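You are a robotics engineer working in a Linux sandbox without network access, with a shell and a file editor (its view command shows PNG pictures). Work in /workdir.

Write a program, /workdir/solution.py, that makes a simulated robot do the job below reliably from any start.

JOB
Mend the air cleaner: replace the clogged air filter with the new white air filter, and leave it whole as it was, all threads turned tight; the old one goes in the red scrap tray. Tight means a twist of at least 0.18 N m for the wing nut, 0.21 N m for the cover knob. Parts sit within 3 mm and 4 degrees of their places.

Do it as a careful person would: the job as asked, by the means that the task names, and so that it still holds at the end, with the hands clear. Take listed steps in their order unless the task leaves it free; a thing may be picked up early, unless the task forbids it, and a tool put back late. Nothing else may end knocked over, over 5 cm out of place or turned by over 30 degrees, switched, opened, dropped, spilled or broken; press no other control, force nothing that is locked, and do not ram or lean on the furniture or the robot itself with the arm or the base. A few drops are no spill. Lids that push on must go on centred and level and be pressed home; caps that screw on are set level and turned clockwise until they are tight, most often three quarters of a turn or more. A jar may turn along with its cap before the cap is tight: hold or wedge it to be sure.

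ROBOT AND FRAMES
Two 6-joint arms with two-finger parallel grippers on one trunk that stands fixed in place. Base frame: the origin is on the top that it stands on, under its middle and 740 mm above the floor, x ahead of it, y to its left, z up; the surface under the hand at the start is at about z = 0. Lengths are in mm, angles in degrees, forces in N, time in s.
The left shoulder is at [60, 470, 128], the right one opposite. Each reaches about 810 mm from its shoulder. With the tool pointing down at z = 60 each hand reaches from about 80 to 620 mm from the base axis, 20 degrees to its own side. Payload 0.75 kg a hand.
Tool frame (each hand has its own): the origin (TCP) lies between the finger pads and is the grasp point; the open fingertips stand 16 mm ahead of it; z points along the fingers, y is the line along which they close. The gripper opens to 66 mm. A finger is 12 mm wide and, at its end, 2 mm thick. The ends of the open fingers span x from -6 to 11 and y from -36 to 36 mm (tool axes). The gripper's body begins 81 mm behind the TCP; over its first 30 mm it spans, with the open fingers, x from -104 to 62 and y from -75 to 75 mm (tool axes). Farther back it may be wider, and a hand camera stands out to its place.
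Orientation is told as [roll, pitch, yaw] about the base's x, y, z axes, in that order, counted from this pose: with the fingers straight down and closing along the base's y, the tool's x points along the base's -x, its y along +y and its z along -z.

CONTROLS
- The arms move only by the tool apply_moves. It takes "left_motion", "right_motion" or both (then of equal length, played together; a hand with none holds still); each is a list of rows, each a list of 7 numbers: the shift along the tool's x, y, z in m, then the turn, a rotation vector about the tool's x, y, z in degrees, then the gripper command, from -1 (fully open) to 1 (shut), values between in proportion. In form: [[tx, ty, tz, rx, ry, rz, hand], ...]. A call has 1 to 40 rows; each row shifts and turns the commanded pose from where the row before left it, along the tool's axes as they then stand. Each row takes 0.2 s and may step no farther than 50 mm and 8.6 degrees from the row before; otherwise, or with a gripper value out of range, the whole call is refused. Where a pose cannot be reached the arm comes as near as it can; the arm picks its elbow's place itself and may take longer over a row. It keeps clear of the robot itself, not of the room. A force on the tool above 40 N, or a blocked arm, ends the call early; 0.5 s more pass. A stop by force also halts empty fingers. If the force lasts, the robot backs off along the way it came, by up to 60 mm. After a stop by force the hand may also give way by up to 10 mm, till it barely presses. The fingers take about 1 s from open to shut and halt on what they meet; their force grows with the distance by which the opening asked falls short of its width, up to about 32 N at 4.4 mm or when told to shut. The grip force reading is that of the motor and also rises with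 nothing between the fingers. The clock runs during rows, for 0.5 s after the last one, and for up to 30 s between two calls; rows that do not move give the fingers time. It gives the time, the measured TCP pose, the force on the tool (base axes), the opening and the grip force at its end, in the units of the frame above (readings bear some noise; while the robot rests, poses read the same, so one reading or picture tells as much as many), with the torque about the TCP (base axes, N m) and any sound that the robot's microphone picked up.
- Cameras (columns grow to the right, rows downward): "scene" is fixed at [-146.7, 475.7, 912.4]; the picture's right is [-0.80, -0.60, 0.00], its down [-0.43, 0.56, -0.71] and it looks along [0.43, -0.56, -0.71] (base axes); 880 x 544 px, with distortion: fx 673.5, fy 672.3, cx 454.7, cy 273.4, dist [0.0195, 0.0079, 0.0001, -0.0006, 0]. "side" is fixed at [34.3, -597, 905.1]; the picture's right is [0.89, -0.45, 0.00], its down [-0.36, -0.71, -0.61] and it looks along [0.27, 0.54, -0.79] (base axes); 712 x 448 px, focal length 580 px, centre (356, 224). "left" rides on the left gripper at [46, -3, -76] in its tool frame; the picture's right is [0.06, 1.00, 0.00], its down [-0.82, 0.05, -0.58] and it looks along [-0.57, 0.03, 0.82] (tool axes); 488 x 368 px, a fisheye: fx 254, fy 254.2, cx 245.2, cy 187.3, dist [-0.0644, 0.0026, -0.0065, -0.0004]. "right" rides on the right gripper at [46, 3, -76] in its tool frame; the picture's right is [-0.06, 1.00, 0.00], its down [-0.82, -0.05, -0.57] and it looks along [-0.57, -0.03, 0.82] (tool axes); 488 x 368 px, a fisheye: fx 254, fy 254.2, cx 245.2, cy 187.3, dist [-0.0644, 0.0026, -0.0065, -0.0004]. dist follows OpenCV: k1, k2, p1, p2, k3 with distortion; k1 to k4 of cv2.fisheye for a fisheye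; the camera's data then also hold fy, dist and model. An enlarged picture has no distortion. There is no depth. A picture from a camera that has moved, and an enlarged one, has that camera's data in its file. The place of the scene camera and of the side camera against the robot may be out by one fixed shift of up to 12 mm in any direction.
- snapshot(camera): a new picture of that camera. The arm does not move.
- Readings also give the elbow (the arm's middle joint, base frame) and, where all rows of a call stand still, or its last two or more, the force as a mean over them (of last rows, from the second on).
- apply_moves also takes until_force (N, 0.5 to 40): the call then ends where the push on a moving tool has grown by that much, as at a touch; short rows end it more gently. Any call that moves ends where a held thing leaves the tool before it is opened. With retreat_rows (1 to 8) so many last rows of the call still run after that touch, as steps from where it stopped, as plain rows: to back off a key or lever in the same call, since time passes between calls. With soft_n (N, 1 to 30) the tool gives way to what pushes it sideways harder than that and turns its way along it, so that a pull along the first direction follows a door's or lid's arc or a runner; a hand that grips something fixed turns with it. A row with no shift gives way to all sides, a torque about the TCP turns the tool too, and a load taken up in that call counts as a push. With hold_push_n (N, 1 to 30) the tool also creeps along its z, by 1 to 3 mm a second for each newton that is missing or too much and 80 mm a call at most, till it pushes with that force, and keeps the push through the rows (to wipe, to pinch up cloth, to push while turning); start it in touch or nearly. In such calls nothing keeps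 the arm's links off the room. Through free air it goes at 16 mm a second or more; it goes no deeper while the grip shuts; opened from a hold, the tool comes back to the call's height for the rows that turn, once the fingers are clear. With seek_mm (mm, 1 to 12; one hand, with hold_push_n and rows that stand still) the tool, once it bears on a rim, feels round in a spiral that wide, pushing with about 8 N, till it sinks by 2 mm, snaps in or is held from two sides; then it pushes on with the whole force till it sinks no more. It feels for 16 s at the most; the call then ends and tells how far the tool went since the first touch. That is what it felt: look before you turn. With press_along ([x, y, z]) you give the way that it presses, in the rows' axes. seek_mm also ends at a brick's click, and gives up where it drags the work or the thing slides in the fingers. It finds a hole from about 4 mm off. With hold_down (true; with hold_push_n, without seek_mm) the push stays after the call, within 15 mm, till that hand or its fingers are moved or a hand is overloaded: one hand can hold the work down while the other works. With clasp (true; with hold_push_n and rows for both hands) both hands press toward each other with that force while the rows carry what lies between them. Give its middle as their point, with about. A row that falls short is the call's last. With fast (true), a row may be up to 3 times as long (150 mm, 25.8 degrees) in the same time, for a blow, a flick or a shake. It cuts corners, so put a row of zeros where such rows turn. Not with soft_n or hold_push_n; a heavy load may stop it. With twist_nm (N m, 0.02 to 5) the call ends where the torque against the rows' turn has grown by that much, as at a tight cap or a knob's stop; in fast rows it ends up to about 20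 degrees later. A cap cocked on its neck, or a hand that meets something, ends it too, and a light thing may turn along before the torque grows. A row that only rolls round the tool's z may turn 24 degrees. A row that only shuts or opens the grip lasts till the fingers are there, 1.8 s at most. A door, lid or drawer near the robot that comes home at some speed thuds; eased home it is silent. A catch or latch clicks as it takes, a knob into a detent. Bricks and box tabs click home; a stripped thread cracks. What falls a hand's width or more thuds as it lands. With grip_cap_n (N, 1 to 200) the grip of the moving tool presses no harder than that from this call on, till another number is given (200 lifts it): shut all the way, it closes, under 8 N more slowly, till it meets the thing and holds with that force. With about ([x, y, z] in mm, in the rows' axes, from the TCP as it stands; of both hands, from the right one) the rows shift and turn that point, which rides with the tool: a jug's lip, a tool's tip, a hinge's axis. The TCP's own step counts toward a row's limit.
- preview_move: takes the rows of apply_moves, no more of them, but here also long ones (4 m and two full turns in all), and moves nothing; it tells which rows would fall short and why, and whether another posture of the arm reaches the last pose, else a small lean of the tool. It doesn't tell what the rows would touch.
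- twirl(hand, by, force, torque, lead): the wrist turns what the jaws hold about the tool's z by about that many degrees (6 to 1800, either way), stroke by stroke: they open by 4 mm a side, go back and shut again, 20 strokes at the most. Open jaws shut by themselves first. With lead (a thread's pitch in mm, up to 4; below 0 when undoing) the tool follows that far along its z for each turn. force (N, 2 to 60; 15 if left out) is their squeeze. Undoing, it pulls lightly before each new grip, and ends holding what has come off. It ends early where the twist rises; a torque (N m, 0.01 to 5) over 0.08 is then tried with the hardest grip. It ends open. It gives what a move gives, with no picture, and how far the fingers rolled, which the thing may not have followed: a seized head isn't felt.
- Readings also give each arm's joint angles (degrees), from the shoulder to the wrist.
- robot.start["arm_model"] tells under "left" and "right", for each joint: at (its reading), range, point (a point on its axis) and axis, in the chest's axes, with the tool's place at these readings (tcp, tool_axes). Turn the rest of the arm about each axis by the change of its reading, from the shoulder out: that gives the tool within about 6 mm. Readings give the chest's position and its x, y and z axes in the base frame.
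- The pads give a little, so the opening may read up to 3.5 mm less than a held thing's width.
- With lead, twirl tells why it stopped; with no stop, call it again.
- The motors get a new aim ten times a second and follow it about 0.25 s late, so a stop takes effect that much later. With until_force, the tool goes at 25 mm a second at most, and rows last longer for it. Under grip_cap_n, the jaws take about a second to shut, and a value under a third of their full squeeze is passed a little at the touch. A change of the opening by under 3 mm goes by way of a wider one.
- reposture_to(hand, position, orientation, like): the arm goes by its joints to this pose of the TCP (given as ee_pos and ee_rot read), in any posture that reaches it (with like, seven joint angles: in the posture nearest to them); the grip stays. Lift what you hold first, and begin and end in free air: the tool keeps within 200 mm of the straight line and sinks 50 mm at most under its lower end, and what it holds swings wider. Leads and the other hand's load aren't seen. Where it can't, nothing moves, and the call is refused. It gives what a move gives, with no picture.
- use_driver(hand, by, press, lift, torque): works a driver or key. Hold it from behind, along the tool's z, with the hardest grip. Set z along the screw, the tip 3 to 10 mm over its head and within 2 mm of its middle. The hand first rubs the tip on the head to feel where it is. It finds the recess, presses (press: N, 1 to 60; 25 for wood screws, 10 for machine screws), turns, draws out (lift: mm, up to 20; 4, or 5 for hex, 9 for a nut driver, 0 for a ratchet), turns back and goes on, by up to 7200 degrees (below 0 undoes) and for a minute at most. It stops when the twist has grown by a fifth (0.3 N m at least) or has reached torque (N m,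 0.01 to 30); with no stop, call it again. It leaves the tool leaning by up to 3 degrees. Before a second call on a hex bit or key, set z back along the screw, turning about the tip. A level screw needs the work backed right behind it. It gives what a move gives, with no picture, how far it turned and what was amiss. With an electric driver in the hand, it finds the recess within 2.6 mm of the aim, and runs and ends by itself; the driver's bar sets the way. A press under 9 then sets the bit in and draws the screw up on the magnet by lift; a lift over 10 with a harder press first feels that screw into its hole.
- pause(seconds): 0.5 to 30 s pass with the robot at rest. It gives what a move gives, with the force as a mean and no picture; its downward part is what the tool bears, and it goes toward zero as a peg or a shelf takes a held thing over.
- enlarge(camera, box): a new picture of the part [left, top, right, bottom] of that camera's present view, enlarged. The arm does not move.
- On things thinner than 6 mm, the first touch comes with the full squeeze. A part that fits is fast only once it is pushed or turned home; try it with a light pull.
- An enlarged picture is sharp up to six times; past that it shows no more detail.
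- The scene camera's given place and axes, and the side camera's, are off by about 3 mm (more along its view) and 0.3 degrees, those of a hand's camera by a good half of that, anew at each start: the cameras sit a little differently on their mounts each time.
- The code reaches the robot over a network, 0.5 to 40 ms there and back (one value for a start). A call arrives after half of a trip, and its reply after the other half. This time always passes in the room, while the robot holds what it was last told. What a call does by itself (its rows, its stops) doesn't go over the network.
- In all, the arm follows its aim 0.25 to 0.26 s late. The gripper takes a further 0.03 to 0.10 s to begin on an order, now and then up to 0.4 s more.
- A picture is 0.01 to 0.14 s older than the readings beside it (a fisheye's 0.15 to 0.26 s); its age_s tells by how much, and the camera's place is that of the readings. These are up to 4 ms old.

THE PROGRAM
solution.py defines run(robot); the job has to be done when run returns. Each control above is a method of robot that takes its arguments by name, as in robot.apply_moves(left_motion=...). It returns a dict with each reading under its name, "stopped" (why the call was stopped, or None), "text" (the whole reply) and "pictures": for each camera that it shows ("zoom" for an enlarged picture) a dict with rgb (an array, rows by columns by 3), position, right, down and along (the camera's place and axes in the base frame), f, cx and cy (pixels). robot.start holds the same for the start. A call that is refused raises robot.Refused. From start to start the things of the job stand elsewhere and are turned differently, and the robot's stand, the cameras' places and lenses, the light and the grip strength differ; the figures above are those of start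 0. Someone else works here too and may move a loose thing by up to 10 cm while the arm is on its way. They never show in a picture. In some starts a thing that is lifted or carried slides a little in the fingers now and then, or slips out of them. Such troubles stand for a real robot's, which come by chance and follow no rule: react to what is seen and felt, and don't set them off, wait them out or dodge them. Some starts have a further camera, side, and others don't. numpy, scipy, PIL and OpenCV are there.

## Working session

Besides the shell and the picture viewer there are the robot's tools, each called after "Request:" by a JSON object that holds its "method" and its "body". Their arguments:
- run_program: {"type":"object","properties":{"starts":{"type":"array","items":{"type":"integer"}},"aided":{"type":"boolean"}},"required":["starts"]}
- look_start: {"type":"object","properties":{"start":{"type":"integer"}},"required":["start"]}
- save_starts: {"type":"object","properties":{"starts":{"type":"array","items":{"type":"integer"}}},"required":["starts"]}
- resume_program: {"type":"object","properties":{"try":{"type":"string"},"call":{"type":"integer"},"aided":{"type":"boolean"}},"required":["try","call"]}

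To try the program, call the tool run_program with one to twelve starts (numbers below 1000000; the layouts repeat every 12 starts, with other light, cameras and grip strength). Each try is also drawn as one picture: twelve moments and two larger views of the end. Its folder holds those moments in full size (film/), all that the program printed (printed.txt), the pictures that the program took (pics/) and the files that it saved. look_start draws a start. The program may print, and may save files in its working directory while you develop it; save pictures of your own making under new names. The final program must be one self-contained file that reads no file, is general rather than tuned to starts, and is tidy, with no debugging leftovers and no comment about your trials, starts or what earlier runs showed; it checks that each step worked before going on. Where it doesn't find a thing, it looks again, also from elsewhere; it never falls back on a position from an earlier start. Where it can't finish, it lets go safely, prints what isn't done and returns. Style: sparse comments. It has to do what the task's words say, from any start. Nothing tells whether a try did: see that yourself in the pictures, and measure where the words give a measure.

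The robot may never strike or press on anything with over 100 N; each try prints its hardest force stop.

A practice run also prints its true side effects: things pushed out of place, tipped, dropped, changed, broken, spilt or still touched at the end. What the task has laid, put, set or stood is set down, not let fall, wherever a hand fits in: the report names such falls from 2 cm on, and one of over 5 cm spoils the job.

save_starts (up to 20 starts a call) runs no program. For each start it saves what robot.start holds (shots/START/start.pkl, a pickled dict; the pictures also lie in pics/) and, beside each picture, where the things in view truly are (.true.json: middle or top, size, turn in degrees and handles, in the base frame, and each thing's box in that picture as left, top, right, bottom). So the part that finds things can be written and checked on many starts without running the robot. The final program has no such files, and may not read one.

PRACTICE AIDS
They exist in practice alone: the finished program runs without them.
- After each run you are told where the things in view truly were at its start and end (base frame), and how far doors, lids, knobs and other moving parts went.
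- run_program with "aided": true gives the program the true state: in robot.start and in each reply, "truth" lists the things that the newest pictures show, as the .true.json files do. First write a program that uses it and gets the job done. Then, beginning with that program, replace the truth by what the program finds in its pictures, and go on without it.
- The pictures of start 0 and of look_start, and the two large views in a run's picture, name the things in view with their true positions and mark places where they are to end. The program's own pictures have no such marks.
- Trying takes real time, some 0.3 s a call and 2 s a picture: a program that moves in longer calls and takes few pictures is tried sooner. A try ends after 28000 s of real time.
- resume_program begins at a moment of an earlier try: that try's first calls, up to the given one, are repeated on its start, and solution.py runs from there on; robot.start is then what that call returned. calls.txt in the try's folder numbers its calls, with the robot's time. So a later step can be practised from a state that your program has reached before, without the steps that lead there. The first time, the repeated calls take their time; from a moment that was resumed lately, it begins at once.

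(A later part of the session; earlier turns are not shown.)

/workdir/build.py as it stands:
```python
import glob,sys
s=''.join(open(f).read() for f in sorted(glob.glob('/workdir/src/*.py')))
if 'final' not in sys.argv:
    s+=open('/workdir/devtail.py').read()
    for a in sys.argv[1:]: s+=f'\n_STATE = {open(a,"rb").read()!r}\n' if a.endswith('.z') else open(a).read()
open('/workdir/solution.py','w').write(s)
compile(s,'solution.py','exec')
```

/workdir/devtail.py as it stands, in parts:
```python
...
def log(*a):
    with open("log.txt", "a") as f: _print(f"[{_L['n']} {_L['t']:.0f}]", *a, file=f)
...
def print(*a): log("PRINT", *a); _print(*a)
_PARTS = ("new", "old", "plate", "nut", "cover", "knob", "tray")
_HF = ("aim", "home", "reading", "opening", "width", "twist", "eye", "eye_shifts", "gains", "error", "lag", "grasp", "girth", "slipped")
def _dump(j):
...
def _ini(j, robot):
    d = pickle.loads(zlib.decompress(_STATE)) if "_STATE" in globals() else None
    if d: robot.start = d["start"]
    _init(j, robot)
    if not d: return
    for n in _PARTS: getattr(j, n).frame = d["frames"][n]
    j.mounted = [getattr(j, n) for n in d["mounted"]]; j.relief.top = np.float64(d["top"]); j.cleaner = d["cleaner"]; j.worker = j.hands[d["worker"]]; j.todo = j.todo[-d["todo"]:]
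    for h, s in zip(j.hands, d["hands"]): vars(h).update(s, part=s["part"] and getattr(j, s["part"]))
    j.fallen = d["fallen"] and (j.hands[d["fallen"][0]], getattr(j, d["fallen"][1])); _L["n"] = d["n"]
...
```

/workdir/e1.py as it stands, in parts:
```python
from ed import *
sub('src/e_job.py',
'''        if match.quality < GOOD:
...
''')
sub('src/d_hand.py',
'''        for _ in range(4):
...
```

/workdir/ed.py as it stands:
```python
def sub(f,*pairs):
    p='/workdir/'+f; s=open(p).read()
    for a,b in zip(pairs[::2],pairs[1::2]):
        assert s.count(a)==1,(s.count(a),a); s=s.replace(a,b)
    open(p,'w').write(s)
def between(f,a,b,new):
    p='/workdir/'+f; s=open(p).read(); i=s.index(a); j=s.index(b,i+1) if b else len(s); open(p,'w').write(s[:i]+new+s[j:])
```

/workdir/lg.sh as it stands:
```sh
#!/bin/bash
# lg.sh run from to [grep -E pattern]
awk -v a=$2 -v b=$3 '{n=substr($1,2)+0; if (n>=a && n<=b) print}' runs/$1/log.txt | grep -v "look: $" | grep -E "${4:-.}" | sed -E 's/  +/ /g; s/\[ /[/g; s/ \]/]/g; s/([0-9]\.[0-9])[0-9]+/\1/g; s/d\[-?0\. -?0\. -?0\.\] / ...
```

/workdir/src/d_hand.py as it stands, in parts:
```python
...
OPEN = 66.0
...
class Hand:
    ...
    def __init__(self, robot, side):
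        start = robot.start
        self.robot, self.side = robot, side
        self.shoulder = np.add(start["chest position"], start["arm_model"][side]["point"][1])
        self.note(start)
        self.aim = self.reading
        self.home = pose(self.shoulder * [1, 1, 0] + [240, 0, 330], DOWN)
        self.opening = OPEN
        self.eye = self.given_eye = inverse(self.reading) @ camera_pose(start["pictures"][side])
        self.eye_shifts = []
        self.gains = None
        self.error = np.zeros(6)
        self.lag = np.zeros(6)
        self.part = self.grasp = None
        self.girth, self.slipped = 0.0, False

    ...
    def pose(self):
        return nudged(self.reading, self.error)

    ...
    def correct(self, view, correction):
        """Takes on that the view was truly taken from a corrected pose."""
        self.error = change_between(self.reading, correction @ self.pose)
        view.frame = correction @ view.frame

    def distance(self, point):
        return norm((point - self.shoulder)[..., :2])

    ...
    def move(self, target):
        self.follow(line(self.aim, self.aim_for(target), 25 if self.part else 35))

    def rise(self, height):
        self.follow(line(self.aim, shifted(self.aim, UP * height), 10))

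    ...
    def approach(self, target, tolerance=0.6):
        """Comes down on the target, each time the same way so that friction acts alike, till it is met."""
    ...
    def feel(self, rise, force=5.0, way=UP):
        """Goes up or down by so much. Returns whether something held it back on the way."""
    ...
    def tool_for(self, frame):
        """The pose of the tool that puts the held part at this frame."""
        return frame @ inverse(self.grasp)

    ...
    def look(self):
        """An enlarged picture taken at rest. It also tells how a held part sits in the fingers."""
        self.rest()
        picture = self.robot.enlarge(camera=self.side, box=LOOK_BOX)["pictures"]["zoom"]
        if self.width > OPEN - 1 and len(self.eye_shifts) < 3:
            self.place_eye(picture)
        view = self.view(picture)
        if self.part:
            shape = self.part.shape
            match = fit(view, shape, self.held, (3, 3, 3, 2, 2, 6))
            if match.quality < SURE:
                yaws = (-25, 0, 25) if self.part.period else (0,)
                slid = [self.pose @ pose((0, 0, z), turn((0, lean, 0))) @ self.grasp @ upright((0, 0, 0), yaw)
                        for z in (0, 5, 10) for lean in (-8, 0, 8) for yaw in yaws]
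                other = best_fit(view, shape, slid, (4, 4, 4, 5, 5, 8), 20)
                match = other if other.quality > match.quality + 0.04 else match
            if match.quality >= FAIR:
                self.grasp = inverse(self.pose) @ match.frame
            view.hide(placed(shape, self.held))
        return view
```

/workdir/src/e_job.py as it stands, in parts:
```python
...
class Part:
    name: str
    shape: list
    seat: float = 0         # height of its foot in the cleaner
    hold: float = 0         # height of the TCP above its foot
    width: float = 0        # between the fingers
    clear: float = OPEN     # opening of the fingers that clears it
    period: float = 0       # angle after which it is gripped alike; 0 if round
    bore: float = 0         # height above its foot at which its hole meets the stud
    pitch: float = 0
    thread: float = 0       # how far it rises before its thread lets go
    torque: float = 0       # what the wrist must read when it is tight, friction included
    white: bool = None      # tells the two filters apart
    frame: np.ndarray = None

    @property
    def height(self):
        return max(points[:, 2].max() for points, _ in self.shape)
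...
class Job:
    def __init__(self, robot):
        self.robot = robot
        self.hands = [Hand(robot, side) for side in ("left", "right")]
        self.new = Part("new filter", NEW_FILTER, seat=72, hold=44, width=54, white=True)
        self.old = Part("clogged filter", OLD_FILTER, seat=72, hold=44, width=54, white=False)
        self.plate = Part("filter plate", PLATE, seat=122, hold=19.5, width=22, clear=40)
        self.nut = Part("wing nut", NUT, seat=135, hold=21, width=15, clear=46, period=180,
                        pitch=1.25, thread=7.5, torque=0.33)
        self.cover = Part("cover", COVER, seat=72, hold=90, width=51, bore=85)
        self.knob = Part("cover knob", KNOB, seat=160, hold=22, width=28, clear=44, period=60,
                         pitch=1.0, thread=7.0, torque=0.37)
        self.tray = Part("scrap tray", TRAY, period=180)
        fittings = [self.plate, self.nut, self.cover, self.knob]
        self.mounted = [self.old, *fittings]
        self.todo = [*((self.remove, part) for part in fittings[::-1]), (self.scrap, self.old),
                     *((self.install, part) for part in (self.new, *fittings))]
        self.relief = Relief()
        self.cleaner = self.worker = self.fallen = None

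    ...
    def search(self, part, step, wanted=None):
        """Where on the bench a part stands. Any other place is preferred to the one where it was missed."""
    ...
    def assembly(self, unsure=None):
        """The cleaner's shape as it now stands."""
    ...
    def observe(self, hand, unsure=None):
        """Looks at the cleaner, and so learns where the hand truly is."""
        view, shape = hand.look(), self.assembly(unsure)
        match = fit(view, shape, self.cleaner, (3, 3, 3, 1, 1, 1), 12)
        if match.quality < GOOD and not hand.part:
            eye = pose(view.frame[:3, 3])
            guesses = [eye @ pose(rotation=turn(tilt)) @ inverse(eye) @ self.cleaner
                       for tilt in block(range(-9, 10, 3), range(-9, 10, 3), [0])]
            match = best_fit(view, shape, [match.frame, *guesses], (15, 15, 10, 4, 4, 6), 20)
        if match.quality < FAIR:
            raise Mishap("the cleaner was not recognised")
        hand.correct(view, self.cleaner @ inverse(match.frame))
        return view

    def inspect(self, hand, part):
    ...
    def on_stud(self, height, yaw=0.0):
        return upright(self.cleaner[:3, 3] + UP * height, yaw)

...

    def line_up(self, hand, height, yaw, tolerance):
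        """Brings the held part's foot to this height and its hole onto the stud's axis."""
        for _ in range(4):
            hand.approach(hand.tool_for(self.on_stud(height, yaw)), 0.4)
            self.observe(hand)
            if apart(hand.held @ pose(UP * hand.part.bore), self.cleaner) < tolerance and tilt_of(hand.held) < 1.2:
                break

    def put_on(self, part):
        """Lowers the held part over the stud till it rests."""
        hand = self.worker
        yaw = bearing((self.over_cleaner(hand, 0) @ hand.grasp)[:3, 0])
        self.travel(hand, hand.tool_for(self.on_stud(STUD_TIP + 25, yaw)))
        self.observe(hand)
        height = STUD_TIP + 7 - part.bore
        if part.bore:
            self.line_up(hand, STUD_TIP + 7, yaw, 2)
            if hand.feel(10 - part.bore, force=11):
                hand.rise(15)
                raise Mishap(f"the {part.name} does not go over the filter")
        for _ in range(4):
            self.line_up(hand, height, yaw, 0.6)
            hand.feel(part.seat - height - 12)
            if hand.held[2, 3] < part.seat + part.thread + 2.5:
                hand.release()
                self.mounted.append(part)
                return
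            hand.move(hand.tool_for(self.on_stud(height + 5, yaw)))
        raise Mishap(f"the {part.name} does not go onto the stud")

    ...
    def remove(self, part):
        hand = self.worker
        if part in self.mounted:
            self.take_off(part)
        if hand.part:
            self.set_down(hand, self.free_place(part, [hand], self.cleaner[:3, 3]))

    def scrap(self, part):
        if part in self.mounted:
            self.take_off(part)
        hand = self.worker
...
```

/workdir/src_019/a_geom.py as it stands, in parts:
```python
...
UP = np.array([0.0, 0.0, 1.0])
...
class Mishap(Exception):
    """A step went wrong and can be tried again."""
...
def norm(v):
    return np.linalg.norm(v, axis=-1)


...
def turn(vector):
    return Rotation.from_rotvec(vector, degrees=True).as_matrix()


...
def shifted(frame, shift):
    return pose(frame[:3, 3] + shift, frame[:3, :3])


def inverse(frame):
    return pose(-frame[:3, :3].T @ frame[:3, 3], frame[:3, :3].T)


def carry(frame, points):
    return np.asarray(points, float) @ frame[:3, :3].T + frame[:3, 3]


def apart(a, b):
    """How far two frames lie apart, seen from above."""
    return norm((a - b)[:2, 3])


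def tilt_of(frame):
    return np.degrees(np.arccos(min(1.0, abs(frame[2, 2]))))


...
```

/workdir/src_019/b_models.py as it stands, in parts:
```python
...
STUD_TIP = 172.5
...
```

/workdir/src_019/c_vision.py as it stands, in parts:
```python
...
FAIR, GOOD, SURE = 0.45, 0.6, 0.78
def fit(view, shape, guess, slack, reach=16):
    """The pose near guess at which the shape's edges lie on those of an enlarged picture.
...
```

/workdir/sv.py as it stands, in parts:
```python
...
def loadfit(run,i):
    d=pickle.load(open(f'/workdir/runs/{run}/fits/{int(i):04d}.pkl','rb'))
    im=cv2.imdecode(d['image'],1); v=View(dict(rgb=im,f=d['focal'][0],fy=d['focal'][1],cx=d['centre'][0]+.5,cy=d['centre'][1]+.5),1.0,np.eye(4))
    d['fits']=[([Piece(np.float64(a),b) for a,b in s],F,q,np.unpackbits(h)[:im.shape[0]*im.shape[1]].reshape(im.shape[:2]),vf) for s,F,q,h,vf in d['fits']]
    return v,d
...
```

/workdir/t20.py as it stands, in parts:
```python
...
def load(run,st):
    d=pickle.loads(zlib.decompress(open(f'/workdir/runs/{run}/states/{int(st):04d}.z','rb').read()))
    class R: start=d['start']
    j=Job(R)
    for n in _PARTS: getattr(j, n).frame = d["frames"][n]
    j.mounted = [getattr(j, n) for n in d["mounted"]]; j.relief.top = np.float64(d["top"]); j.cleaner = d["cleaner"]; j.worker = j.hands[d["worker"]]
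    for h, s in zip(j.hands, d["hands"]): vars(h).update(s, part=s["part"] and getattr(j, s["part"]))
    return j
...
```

```bash
cd /workdir && cat dv.py | head -20; cat > t36.py <<'E'
from sv import *
import re,collections,glob
np.set_printoptions(precision=2,suppress=True,linewidth=170)
TN={"new filter":"white air filter","cover":"air cleaner cover"}
HT={"new filter":25,"filter plate":6.5,"wing nut":9,"cover":44,"cover knob":10.5}
V={'anchor':None,'t.7/.3/6':((.7,.7,.7,.3,.3,.5),6),'t.5/.15/5':((.5,.5,.5,.15,.15,.3),5),'t.3/.1/4':((.3,.3,.5,.1,.1,.3),4),'loose/6':((3,3,3,1,1,1),6)}
R=collections.defaultdict(lambda:collections.defaultdict(list))
for f in sorted(glob.glob('runs/022_*/log.txt')+glob.glob('runs/019_*/log.txt')):
    run=f.split('/')[1]
    if run=='019_start112': continue
    anchor=part=err=None
    for l in open(f):
        m=re.search(r'> put_on (.*)',l)
        if m: part=m[1].strip()
        m=re.search(r' p\[([^\]]*)\]',l)
        if m: p=np.array(m[1].split(','),float)
        m=re.search(r'observe: err \[([^\]]*)\] q(\d+) view (\d+)(.*)',l)
        if not m: continue
        e=np.array(m[1].split(),float); before,err=err,e
        if 'held' not in m[4]: anchor=e; continue
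        try: v,d=loadfit(run,m[3])
        except FileNotFoundError: continue
        own=[x for x in d['fits'] if len(x[0])<=4]; asm=[x for x in d['fits'] if len(x[0])>4]
        if not own or not asm: continue
        held=max(own,key=lambda x:x[2])[1]; s,F,q,h,vf=asm[0]
        def C(a,b): return pose(p+a[:3],turn(a[3:])@turn(b[3:]).T)@pose(-(p+b[:3]))
        cleaner=C(e,before)@asm[-1][1]
        t=d['truth'].get(TN.get(part,part)); k=d['truth'].get('air cleaner')
        if not t or 'centre' not in t: continue
        lay={0:(260,-280),1:(160,-80),2:(10,-130),3:(160,20),4:(260,-280),5:(10,-180),6:(260,20),7:(260,20),8:(60,-180),9:(110,-180),10:(260,20),11:(260,-80)}
        t0=pickle.load(open(sorted(glob.glob(f'runs/{run}/fits/*.pkl'))[8],'rb'))['truth']
        c0=np.array((t0.get('cover knob') or t0.get('air cleaner cover'))['centre'][:2])
        true=np.array(t['centre'][:2])-c0
        key=(part,'low' if held[2,3]<120 else 'high')
        def res(c): return carry(c@held,UP*HT[part])[:2]-cleaner[:2,3]-true
        R[key]['now'].append((run,res(C(e,before)),q))
        A=C(anchor,before)
        for n,o in V.items():
            if o is None: R[key][n].append((run,res(A),1)); continue
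            v.frame=A@vf; v.hidden=h; mt=fit(v,s,cleaner,*o)
            R[key][n].append((run,res(cleaner@inverse(mt.frame)@A),mt.quality))
pickle.dump({k:dict(v) for k,v in R.items()},open('t36.pkl','wb'))
for k,r in R.items():
    print(k,len(r['now']))
    for n,x in r.items():
        a=np.array([y[1] for y in x]); d=norm(a); q=np.array([y[2] for y in x])
        print(f'   {n:10s} mean {a.mean(0)} rms {np.sqrt((d**2).mean()):.2f} p90 {np.percentile(d,90):.2f} max {d.max():.2f} {x[d.argmax()][0]} q min {q.min():.2f} p10 {np.percentile(q,10):.2f} zero {(q==0).sum()}')
E
time python3 t36.py
```

```text
import glob,json,pickle,sys,time
_src=''.join(open(f).read() for f in sorted(glob.glob('/workdir/src/*.py')))
exec(_src)
from PIL import Image
from lib import loadpic, rpy2R
np.set_printoptions(precision=2,suppress=True,linewidth=170)
def overlay(view,items,scale=1.0):
    hidden=view.hidden
    im=(255*(np.clip(view.image,0,255)/255)**.75).astype(np.uint8); im[hidden>0,2]=120
    im=cv2.resize(im,None,fx=scale,fy=scale,interpolation=cv2.INTER_CUBIC)
    for shape,frame in items:
        p,px,n,c=model_edges(view,shape,frame)
        if not len(p): continue
        o,s=nearest_edges(view,px,n,c,3)
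        for u,oo,ss in zip(px,o,s):
            cv2.circle(im,tuple(int(x) for x in ((u+.5)*scale-.5)*8),7,(0,255,0) if abs(oo)<1 and ss>1.5 else (0,80,255),-1,cv2.LINE_AA,3)
    return im
def sheet(ims,cols=4,h=400,out='/workdir/pics/m.png'):
    ims=[cv2.resize(i,(int(i.shape[1]*h/i.shape[0]),h),interpolation=cv2.INTER_AREA) if i.shape[0]!=h else i for i in ims]
    w=max(i.shape[1] for i in ims); cols=min(cols,len(ims))
('new filter', 'high') 100
   now        mean [-0.41 -0.03] rms 0.65 p90 0.93 max 1.17 022_start111 q min 0.90 p10 0.91 zero 0
   anchor     mean [-0.3 -0.3] rms 0.69 p90 1.03 max 1.26 022_start111 q min 1.00 p10 1.00 zero 0
   t.7/.3/6   mean [-0.37 -0.18] rms 0.59 p90 0.89 max 1.16 022_start111 q min 0.90 p10 0.90 zero 0
   t.5/.15/5  mean [-0.32 -0.23] rms 0.59 p90 0.90 max 1.13 022_start111 q min 0.90 p10 0.90 zero 0
   t.3/.1/4   mean [-0.29 -0.26] rms 0.59 p90 0.92 max 1.13 022_start111 q min 0.90 p10 0.91 zero 0
   loose/6    mean [-0.41 -0.05] rms 0.64 p90 0.95 max 1.17 022_start111 q min 0.90 p10 0.90 zero 0
('filter plate', 'high') 78
   now        mean [-0.12  0.25] rms 0.77 p90 0.84 max 3.47 019_start110 q min 0.79 p10 0.91 zero 0
   anchor     mean [-0.04  0.02] rms 0.58 p90 0.87 max 1.20 019_start110 q min 1.00 p10 1.00 zero 0
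   t.7/.3/6   mean [-0.1   0.12] rms 0.49 p90 0.76 max 1.03 022_start108 q min 0.90 p10 0.91 zero 0
   t.5/.15/5  mean [-0.06  0.11] rms 0.55 p90 0.78 max 2.06 019_start110 q min 0.68 p10 0.91 zero 0
   t.3/.1/4   mean [-0.05  0.11] rms 0.54 p90 0.80 max 1.75 019_start110 q min 0.64 p10 0.91 zero 0
   loose/6    mean [-0.12  0.11] rms 0.50 p90 0.78 max 1.05 022_start108 q min 0.90 p10 0.91 zero 0
('wing nut', 'high') 64
   now        mean [-0.16 -0.02] rms 0.54 p90 0.80 max 1.09 019_start114 q min 0.87 p10 0.87 zero 0
   anchor     mean [-0.18 -0.1 ] rms 0.58 p90 0.83 max 1.36 019_start114 q min 1.00 p10 1.00 zero 0
   t.7/.3/6   mean [-0.16 -0.02] rms 0.53 p90 0.79 max 1.08 019_start114 q min 0.86 p10 0.87 zero 0
   t.5/.15/5  mean [-0.15 -0.02] rms 0.53 p90 0.76 max 1.05 019_start114 q min 0.86 p10 0.87 zero 0
   t.3/.1/4   mean [-0.14 -0.02] rms 0.52 p90 0.77 max 1.02 019_start114 q min 0.87 p10 0.87 zero 0
   loose/6    mean [-0.16 -0.02] rms 0.54 p90 0.80 max 1.09 019_start114 q min 0.87 p10 0.87 zero 0
('cover', 'high') 52
   now        mean [0.02 0.32] rms 2.09 p90 3.60 max 8.19 019_start108 q min 0.58 p10 0.90 zero 0
   anchor     mean [0.03 0.44] rms 1.06 p90 1.74 max 2.91 019_start114 q min 1.00 p10 1.00 zero 0
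   t.7/.3/6   mean [-0.02  0.35] rms 0.74 p90 1.03 max 2.83 019_start114 q min 0.79 p10 0.92 zero 0
   t.5/.15/5  mean [0.12 0.49] rms 0.89 p90 1.16 max 2.74 019_start114 q min 0.76 p10 0.90 zero 0
   t.3/.1/4   mean [0.11 0.49] rms 0.92 p90 1.32 max 2.75 019_start114 q min 0.55 p10 0.90 zero 0
   loose/6    mean [-0.07  0.26] rms 0.62 p90 1.08 max 1.43 022_start110 q min 0.90 p10 0.92 zero 0
('cover', 'low') 68
   now        mean [-0.46  1.23] rms 2.14 p90 4.05 max 4.77 022_start115 q min 0.73 p10 0.76 zero 0
   anchor     mean [0.06 0.52] rms 0.72 p90 1.04 max 1.44 022_start116 q min 1.00 p10 1.00 zero 0
   t.7/.3/6   mean [0.18 0.53] rms 0.72 p90 1.04 max 1.31 022_start131 q min 0.87 p10 0.91 zero 0
   t.5/.15/5  mean [0.22 0.5 ] rms 0.72 p90 1.06 max 1.29 022_start131 q min 0.87 p10 0.91 zero 0
   t.3/.1/4   mean [0.2  0.51] rms 0.71 p90 1.06 max 1.27 022_start131 q min 0.87 p10 0.91 zero 0
   loose/6    mean [0.19 0.5 ] rms 0.72 p90 1.00 max 1.34 022_start131 q min 0.88 p10 0.91 zero 0
('cover knob', 'high') 76
   now        mean [0.03 0.37] rms 0.63 p90 0.99 max 1.34 019_start108 q min 0.82 p10 0.86 zero 0
   anchor     mean [-0.05  0.22] rms 0.55 p90 0.79 max 1.01 019_start113 q min 1.00 p10 1.00 zero 0
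   t.7/.3/6   mean [0.03 0.37] rms 0.63 p90 0.99 max 1.31 019_start113 q min 0.82 p10 0.86 zero 0
   t.5/.15/5  mean [0.04 0.36] rms 0.62 p90 1.00 max 1.30 019_start113 q min 0.81 p10 0.86 zero 0
   t.3/.1/4   mean [0.04 0.34] rms 0.61 p90 0.98 max 1.29 019_start113 q min 0.82 p10 0.86 zero 0
   loose/6    mean [0.03 0.37] rms 0.63 p90 0.99 max 1.33 019_start108 q min 0.82 p10 0.86 zero 0
real	0m35.908s
user	0m35.490s
sys	0m0.272s
```

```bash
cd /workdir && cp -r src src_022 && cat ed.py && python3 - <<'E'
from ed import *
sub('src/e_job.py',
'''    bore: float = 0         # height above its foot at which its hole meets the stud
''','''    entry: float = STUD_TIP  # height of its foot when its hole begins to guide it
    bore: float = 0         # height of that hole above its foot
''',
'''seat=72, hold=44, width=54, white=True)''','''seat=72, hold=44, width=54, entry=82, white=True)''',
'''hold=90, width=51, bore=85)''','''hold=90, width=51, entry=87.5, bore=85)''',
'''        view, shape = hand.look(), self.assembly(unsure)
        match = fit(view, shape, self.cleaner, (3, 3, 3, 1, 1, 1), 12)
''','''        if hand.part:
            # A held part hides much of the cleaner, so the match keeps close to what the empty hand saw.
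            hand.error = hand.error_when_empty
        view, shape = hand.look(), self.assembly(unsure)
        match = fit(view, shape, self.cleaner, (3, 3, 3, 1, 1, 1), 6 if hand.part else 12)
''',
'''        if match.quality < FAIR:
            raise Mishap("the cleaner was not recognised")
        hand.correct(view, self.cleaner @ inverse(match.frame))
        return view
''','''        if match.quality >= FAIR:
            hand.correct(view, self.cleaner @ inverse(match.frame))
        elif not hand.part:
            raise Mishap("the cleaner was not recognised")
        return view
''',
'''    def line_up(self, hand, height, yaw, tolerance):
        """Brings the held part's foot to this height and its hole onto the stud's axis."""
        for _ in range(4):
            hand.approach(hand.tool_for(self.on_stud(height, yaw)), 0.4)
            self.observe(hand)
            if apart(hand.held @ pose(UP * hand.part.bore), self.cleaner) < tolerance and tilt_of(hand.held) < 1.2:
''','''    def line_up(self, hand, target, tolerance):
        """Brings the held part to the target, till its hole is seen within tolerance of the target's axis."""
        for _ in range(4):
            hand.approach(hand.tool_for(target), 0.4)
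            self.observe(hand)
            if apart(hand.held @ pose(UP * hand.part.bore), target) < tolerance and tilt_of(hand.held) < 1.2:
''',
'''        height = STUD_TIP + 7 - part.bore
        if part.bore:
            self.line_up(hand, STUD_TIP + 7, yaw, 2)
            if hand.feel(10 - part.bore, force=11):
                hand.rise(15)
                raise Mishap(f"the {part.name} does not go over the filter")
        for _ in range(4):
            self.line_up(hand, height, yaw, 0.6)
            hand.feel(part.seat - height - 12)
''','''        if part.entry < STUD_TIP:
            self.line_up(hand, self.on_stud(STUD_TIP + 7, yaw), 2)
            if hand.feel(part.entry + 10 - STUD_TIP, force=11):
                hand.rise(15)
                raise Mishap(f"something is in the {part.name}'s way")
        for x, y in ((0, 0), (0, 0), (2, 0), (-2, 0), (0, 2), (0, -2)):
            target = shifted(self.on_stud(part.entry + 7, yaw), (x, y, 0))
            self.line_up(hand, target, 0.6)
            hand.feel(part.seat - part.entry - 19)
''',
'''            hand.move(hand.tool_for(self.on_stud(height + 5, yaw)))
''','''            hand.move(hand.tool_for(shifted(target, 5 * UP)))
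''')
sub('src/d_hand.py',
'''        self.error = np.zeros(6)
''','''        self.error = self.error_when_empty = np.zeros(6)
''',
'''        view.frame = correction @ view.frame
''','''        view.frame = correction @ view.frame
        if not self.part:
            self.error_when_empty = self.error
''')
sub('devtail.py','''"error", "lag",''','''"error", "error_when_empty", "lag",''',
'''vars(h).update(s, part=''','''vars(h).update({"error_when_empty": s["error"], **s}, part=''')
E
python3 build.py runs/022_start111/states/0378.z
```

```text
def sub(f,*pairs):
    p='/workdir/'+f; s=open(p).read()
    for a,b in zip(pairs[::2],pairs[1::2]):
        assert s.count(a)==1,(s.count(a),a); s=s.replace(a,b)
    open(p,'w').write(s)
def between(f,a,b,new):
    p='/workdir/'+f; s=open(p).read(); i=s.index(a); j=s.index(b,i+1) if b else len(s); open(p,'w').write(s[:i]+new+s[j:])
```

Request:
{"method": "resume_program", "body": {"try": "022_start111", "call": 378, "aided": true}}

```text
start 111: the program ran to its end; ended at 1280 s after 526 calls; force stops 0; side effects: none; picture: runs/023_start111/film.png
truly, at the start (base frame, mm): white air filter middle [309.0, 57.0, 25.0], turned 31.0 degrees; air cleaner cover middle [160.0, 20.0, 116.0], turned -90.0 degrees; cover knob middle [160.0, 20.0, 170.0], turned -90.0 degrees; red scrap tray top [231.0, 233.0, 4.0], turned -127.0 degrees; red scrap tray middle [231.0, 233.0, 18.0], turned -127.0 degrees; beige paver middle [420.0, -230.0, 12.0], turned -82.0 degrees; leaflet middle [537.0, 439.0, 133.0], turned -79.0 degrees
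truly, at the end (base frame, mm): white air filter middle [160.0, 20.0, 97.0], turned 109.0 degrees; air cleaner cover middle [159.0, 21.0, 116.0], turned -92.0 degrees; cover knob middle [160.0, 20.0, 170.0], turned -86.0 degrees; clogged air filter middle [228.0, 231.0, 29.0], turned -70.0 degrees; red scrap tray top [231.0, 233.0, 4.0], turned -127.0 degrees; leaflet middle [537.0, 439.0, 133.0], turned -79.0 degrees; red scrap tray middle [231.0, 233.0, 18.0], turned -127.0 degrees; beige paver middle [420.0, -230.0, 12.0], turned -82.0 degrees
new filter: 1.3 mm off its seat
filter plate: 1.1 mm off its seat
wing nut: 0.4 mm off its seat, tight at 0.35 N m
cover: 1.7 mm off its seat
cover knob: 1.0 mm off its seat, tight at 0.46 N m
calls 904 t 1279.9 cpu 11
```

```bash
cd /workdir && W=190 ./lg.sh 023_start111 393 470 'observe|feel|approach|PRINT|> put|inspect'; W=190 ./lg.sh 023_start111 700 800 'observe|feel|approach|PRINT|> put|inspect' | sed -n '/put_on cover$/,/PRINT/p'; python3 build.py runs/022_start115/states/0613.z
```

```text
[397 557] observe: err [-5.0 -4.7 1.8 -1.7 -0.6 -4.1] q91 held [-8.6 1.1 179.6] tilt [0.1 -0.9] yaw 77.6
[401 564] approach: miss [-0.3 -0.0 -0.5 0.1 0.1 -0.0] lag [-2.1 1.8 2.2 1.1 2.4 -0.7]
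[403 565] observe: err [-4.6 -4.8 1.8 -1.7 -0.6 -4.1] q90 held [0.7 -0.0 180.2] tilt [-0.1 0.1] yaw 77.0
[406 571] feel: False z 143.6 foot 100.5
[412 580] approach: miss [0.8 0.1 2.6 -0.2 -0.0 0.1] lag [-6.9 4.1 -1.8 1.5 2.4 -0.6]
[414 581] observe: err [-4.5 -5.2 1.1 -1.6 -0.6 -4.3] q91 held [-0.8 -0.2 85.5] tilt [0.1 -0.2] yaw 77.4
[415 583] approach: miss [-0.0 0.0 0.6 -0.1 -0.0 0.2] lag [-6.9 4.2 -1.1 1.3 2.3 -0.3]
[417 584] observe: err [-4.5 -5.3 1.3 -1.7 -0.5 -4.3] q87 held [-0.1 0.0 88.4] tilt [0.1 -0.1] yaw 77.2
[420 589] feel: True z 116.2 foot 73.1
[425 593] observe: err [-4.4 -5.1 1.6 -1.6 -0.6 -4.2] q87
[425 593] inspect: new filter [-0.1 0.2 73.2] tilt [-0.1 -0.1] yaw 76.0 q100 TRUE [160.0,20.0] foot 72.0 yaw 109.0 tilt 0
[425 593] PRINT new filter: 1.3 mm off its seat
[431 604] feel: False z 75.2
[439 615] approach: miss [0.0 -0.9 2.9 -0.3 -0.3 0.1] lag [-10.3 5.2 -7.8 2.0 1.7 -0.5]
[441 617] feel: False z 20.6
[443 619] > put_on filter plate
[449 630] observe: err [-4.9 -5.0 1.7 -1.7 -0.6 -4.1] q92 held [-10.3 4.3 180.0] tilt [-0.2 -2.1] yaw 1.9
[453 636] approach: miss [0.4 0.4 -0.3 -0.1 -0.1 -0.3] lag [-4.3 2.4 -6.0 2.6 2.8 -0.7]
[455 637] observe: err [-4.8 -5.1 2.0 -1.6 -0.8 -4.2] q91 held [-0.4 -0.3 179.7] tilt [0.0 -0.2] yaw 2.6
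[459 643] approach: miss [-0.6 0.2 0.3 -0.2 -0.0 -0.2] lag [-3.3 3.7 3.2 1.6 2.4 -0.9]
[461 644] observe: err [-4.5 -5.0 1.7 -1.7 -0.8 -4.2] q91 held [0.8 0.1 178.8] tilt [0.0 -0.2] yaw 2.7
[466 652] approach: miss [0.7 -0.3 -1.6 0.1 0. 0.3] lag [-3.6 2.8 2.4 1.7 2.5 -0.4]
[468 653] observe: err [-4.5 -4.9 1.9 -1.7 -0.8 -4.1] q91 held [-0.8 0.4 181.3] tilt [-0.0 0.2] yaw 2.9
```

Request:
{"method": "resume_program", "body": {"try": "022_start115", "call": 613, "aided": true}}

```text
start 115: the program ran to its end; ended at 1185 s after 204 calls; force stops 0; side effects: none; picture: runs/024_start115/film.png
truly, at the start (base frame, mm): white air filter middle [224.0, 143.0, 25.0], turned -121.0 degrees; air cleaner cover middle [260.0, 20.0, 116.0], turned -90.0 degrees; cover knob middle [260.0, 20.0, 170.0], turned -90.0 degrees; red scrap tray top [280.0, 400.0, 4.0], turned -90.0 degrees; red scrap tray middle [280.0, 400.0, 18.0], turned -90.0 degrees; leaflet middle [652.0, 398.0, 133.0], turned -104.0 degrees; beige paver middle [520.0, -230.0, 12.0], turned -82.0 degrees
truly, at the end (base frame, mm): white air filter middle [260.0, 20.0, 97.0], turned -156.0 degrees; air cleaner cover middle [260.0, 21.0, 116.0], turned -106.0 degrees; cover knob middle [260.0, 20.0, 170.0], turned 63.0 degrees; clogged air filter middle [277.0, 398.0, 29.0], turned 140.0 degrees; red scrap tray top [280.0, 400.0, 4.0], turned -90.0 degrees; red scrap tray middle [280.0, 400.0, 18.0], turned -90.0 degrees; leaflet middle [652.0, 398.0, 133.0], turned -104.0 degrees
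cover: 1.3 mm off its seat
cover knob: 1.0 mm off its seat, tight at 0.38 N m
calls 817 t 1185.2 cpu 3
```

```bash
cd /workdir && ls runs/024_start115 runs/024_start115/film | head -40; python3 - <<'E'
from PIL import Image
im=Image.open('/workdir/runs/024_start115/film.png'); print(im.size)
E
```

```text
runs/024_start115:
calls.txt
film
film.png
fits
log.txt
pics
printed.txt
solution.py
states

runs/024_start115/film:
00_0s.png
01_34s.png
02_84s.png
03_119s.png
04_195s.png
05_272s.png
06_420s.png
07_578s.png
08_713s.png
09_834s.png
10_1028s.png
11_1185s.png
(1280, 1000)
```

View /workdir/runs/024_start115/film.png

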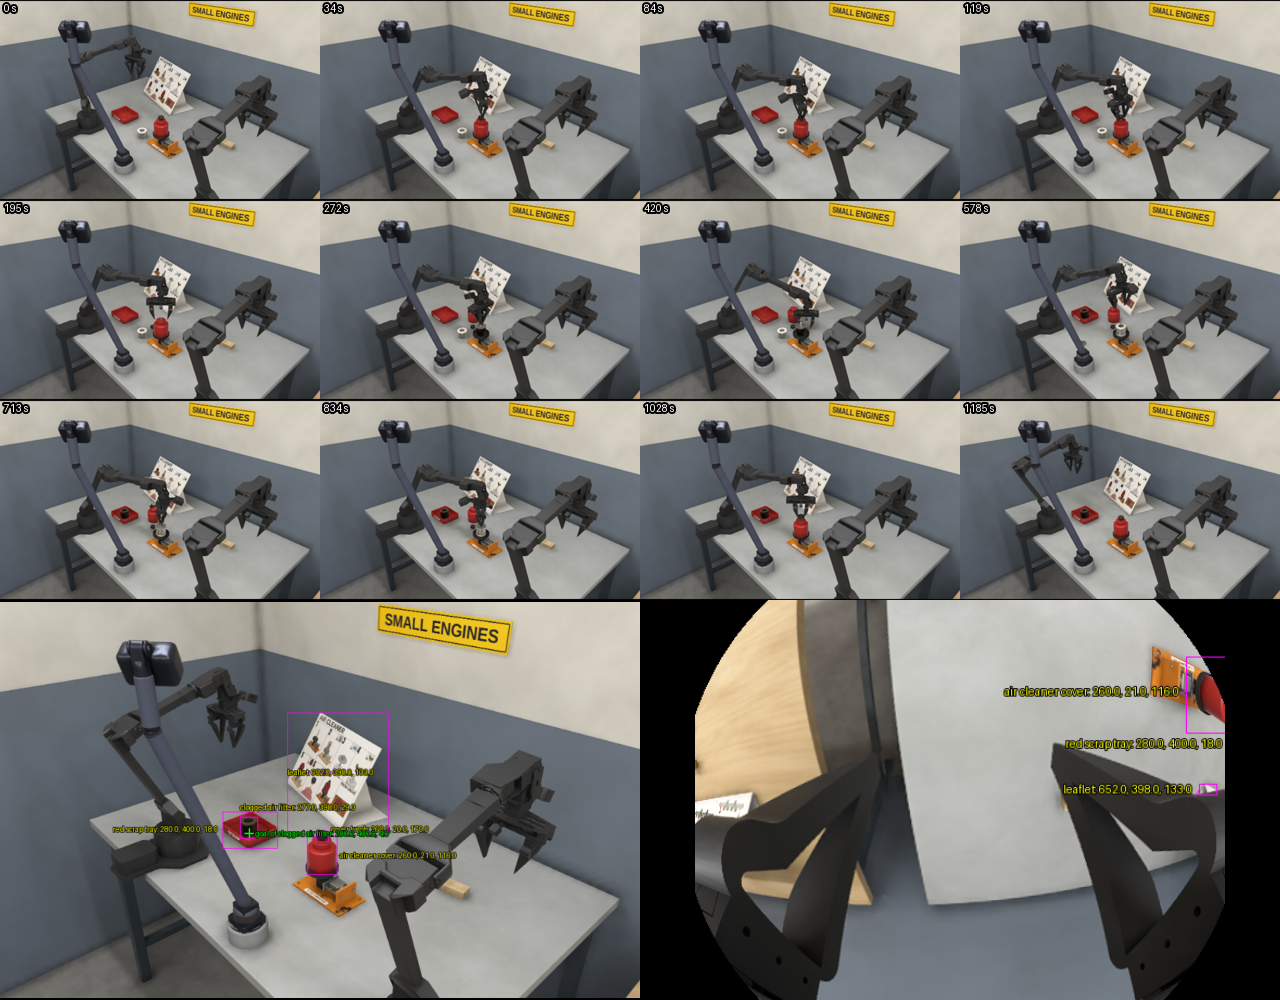

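```bash
cd /workdir && python3 - <<'E'
from ed import *
between('src/e_job.py','    seat: float = 0 ','    frame: np.ndarray = None','''    seat: float = 0             # height of its foot in the cleaner
    hold: float = 0             # height of the TCP above its foot
    width: float = 0            # between the fingers
    clear: float = OPEN         # opening of the fingers that clears it
    period: float = 0           # angle after which it is gripped alike; 0 if round
    entry: float = STUD_TIP     # height of its foot when its hole begins to guide it
    bore: float = 0             # height of that hole above its foot
    pitch: float = 0
    thread: float = 0           # how far it rises before its thread lets go
    torque: float = 0           # what the wrist must read when it is tight, friction included
    white: bool = None          # tells the two filters apart
''')
E
python3 build.py && awk 'length>120' src/*.py
```

```text
(no output)
```

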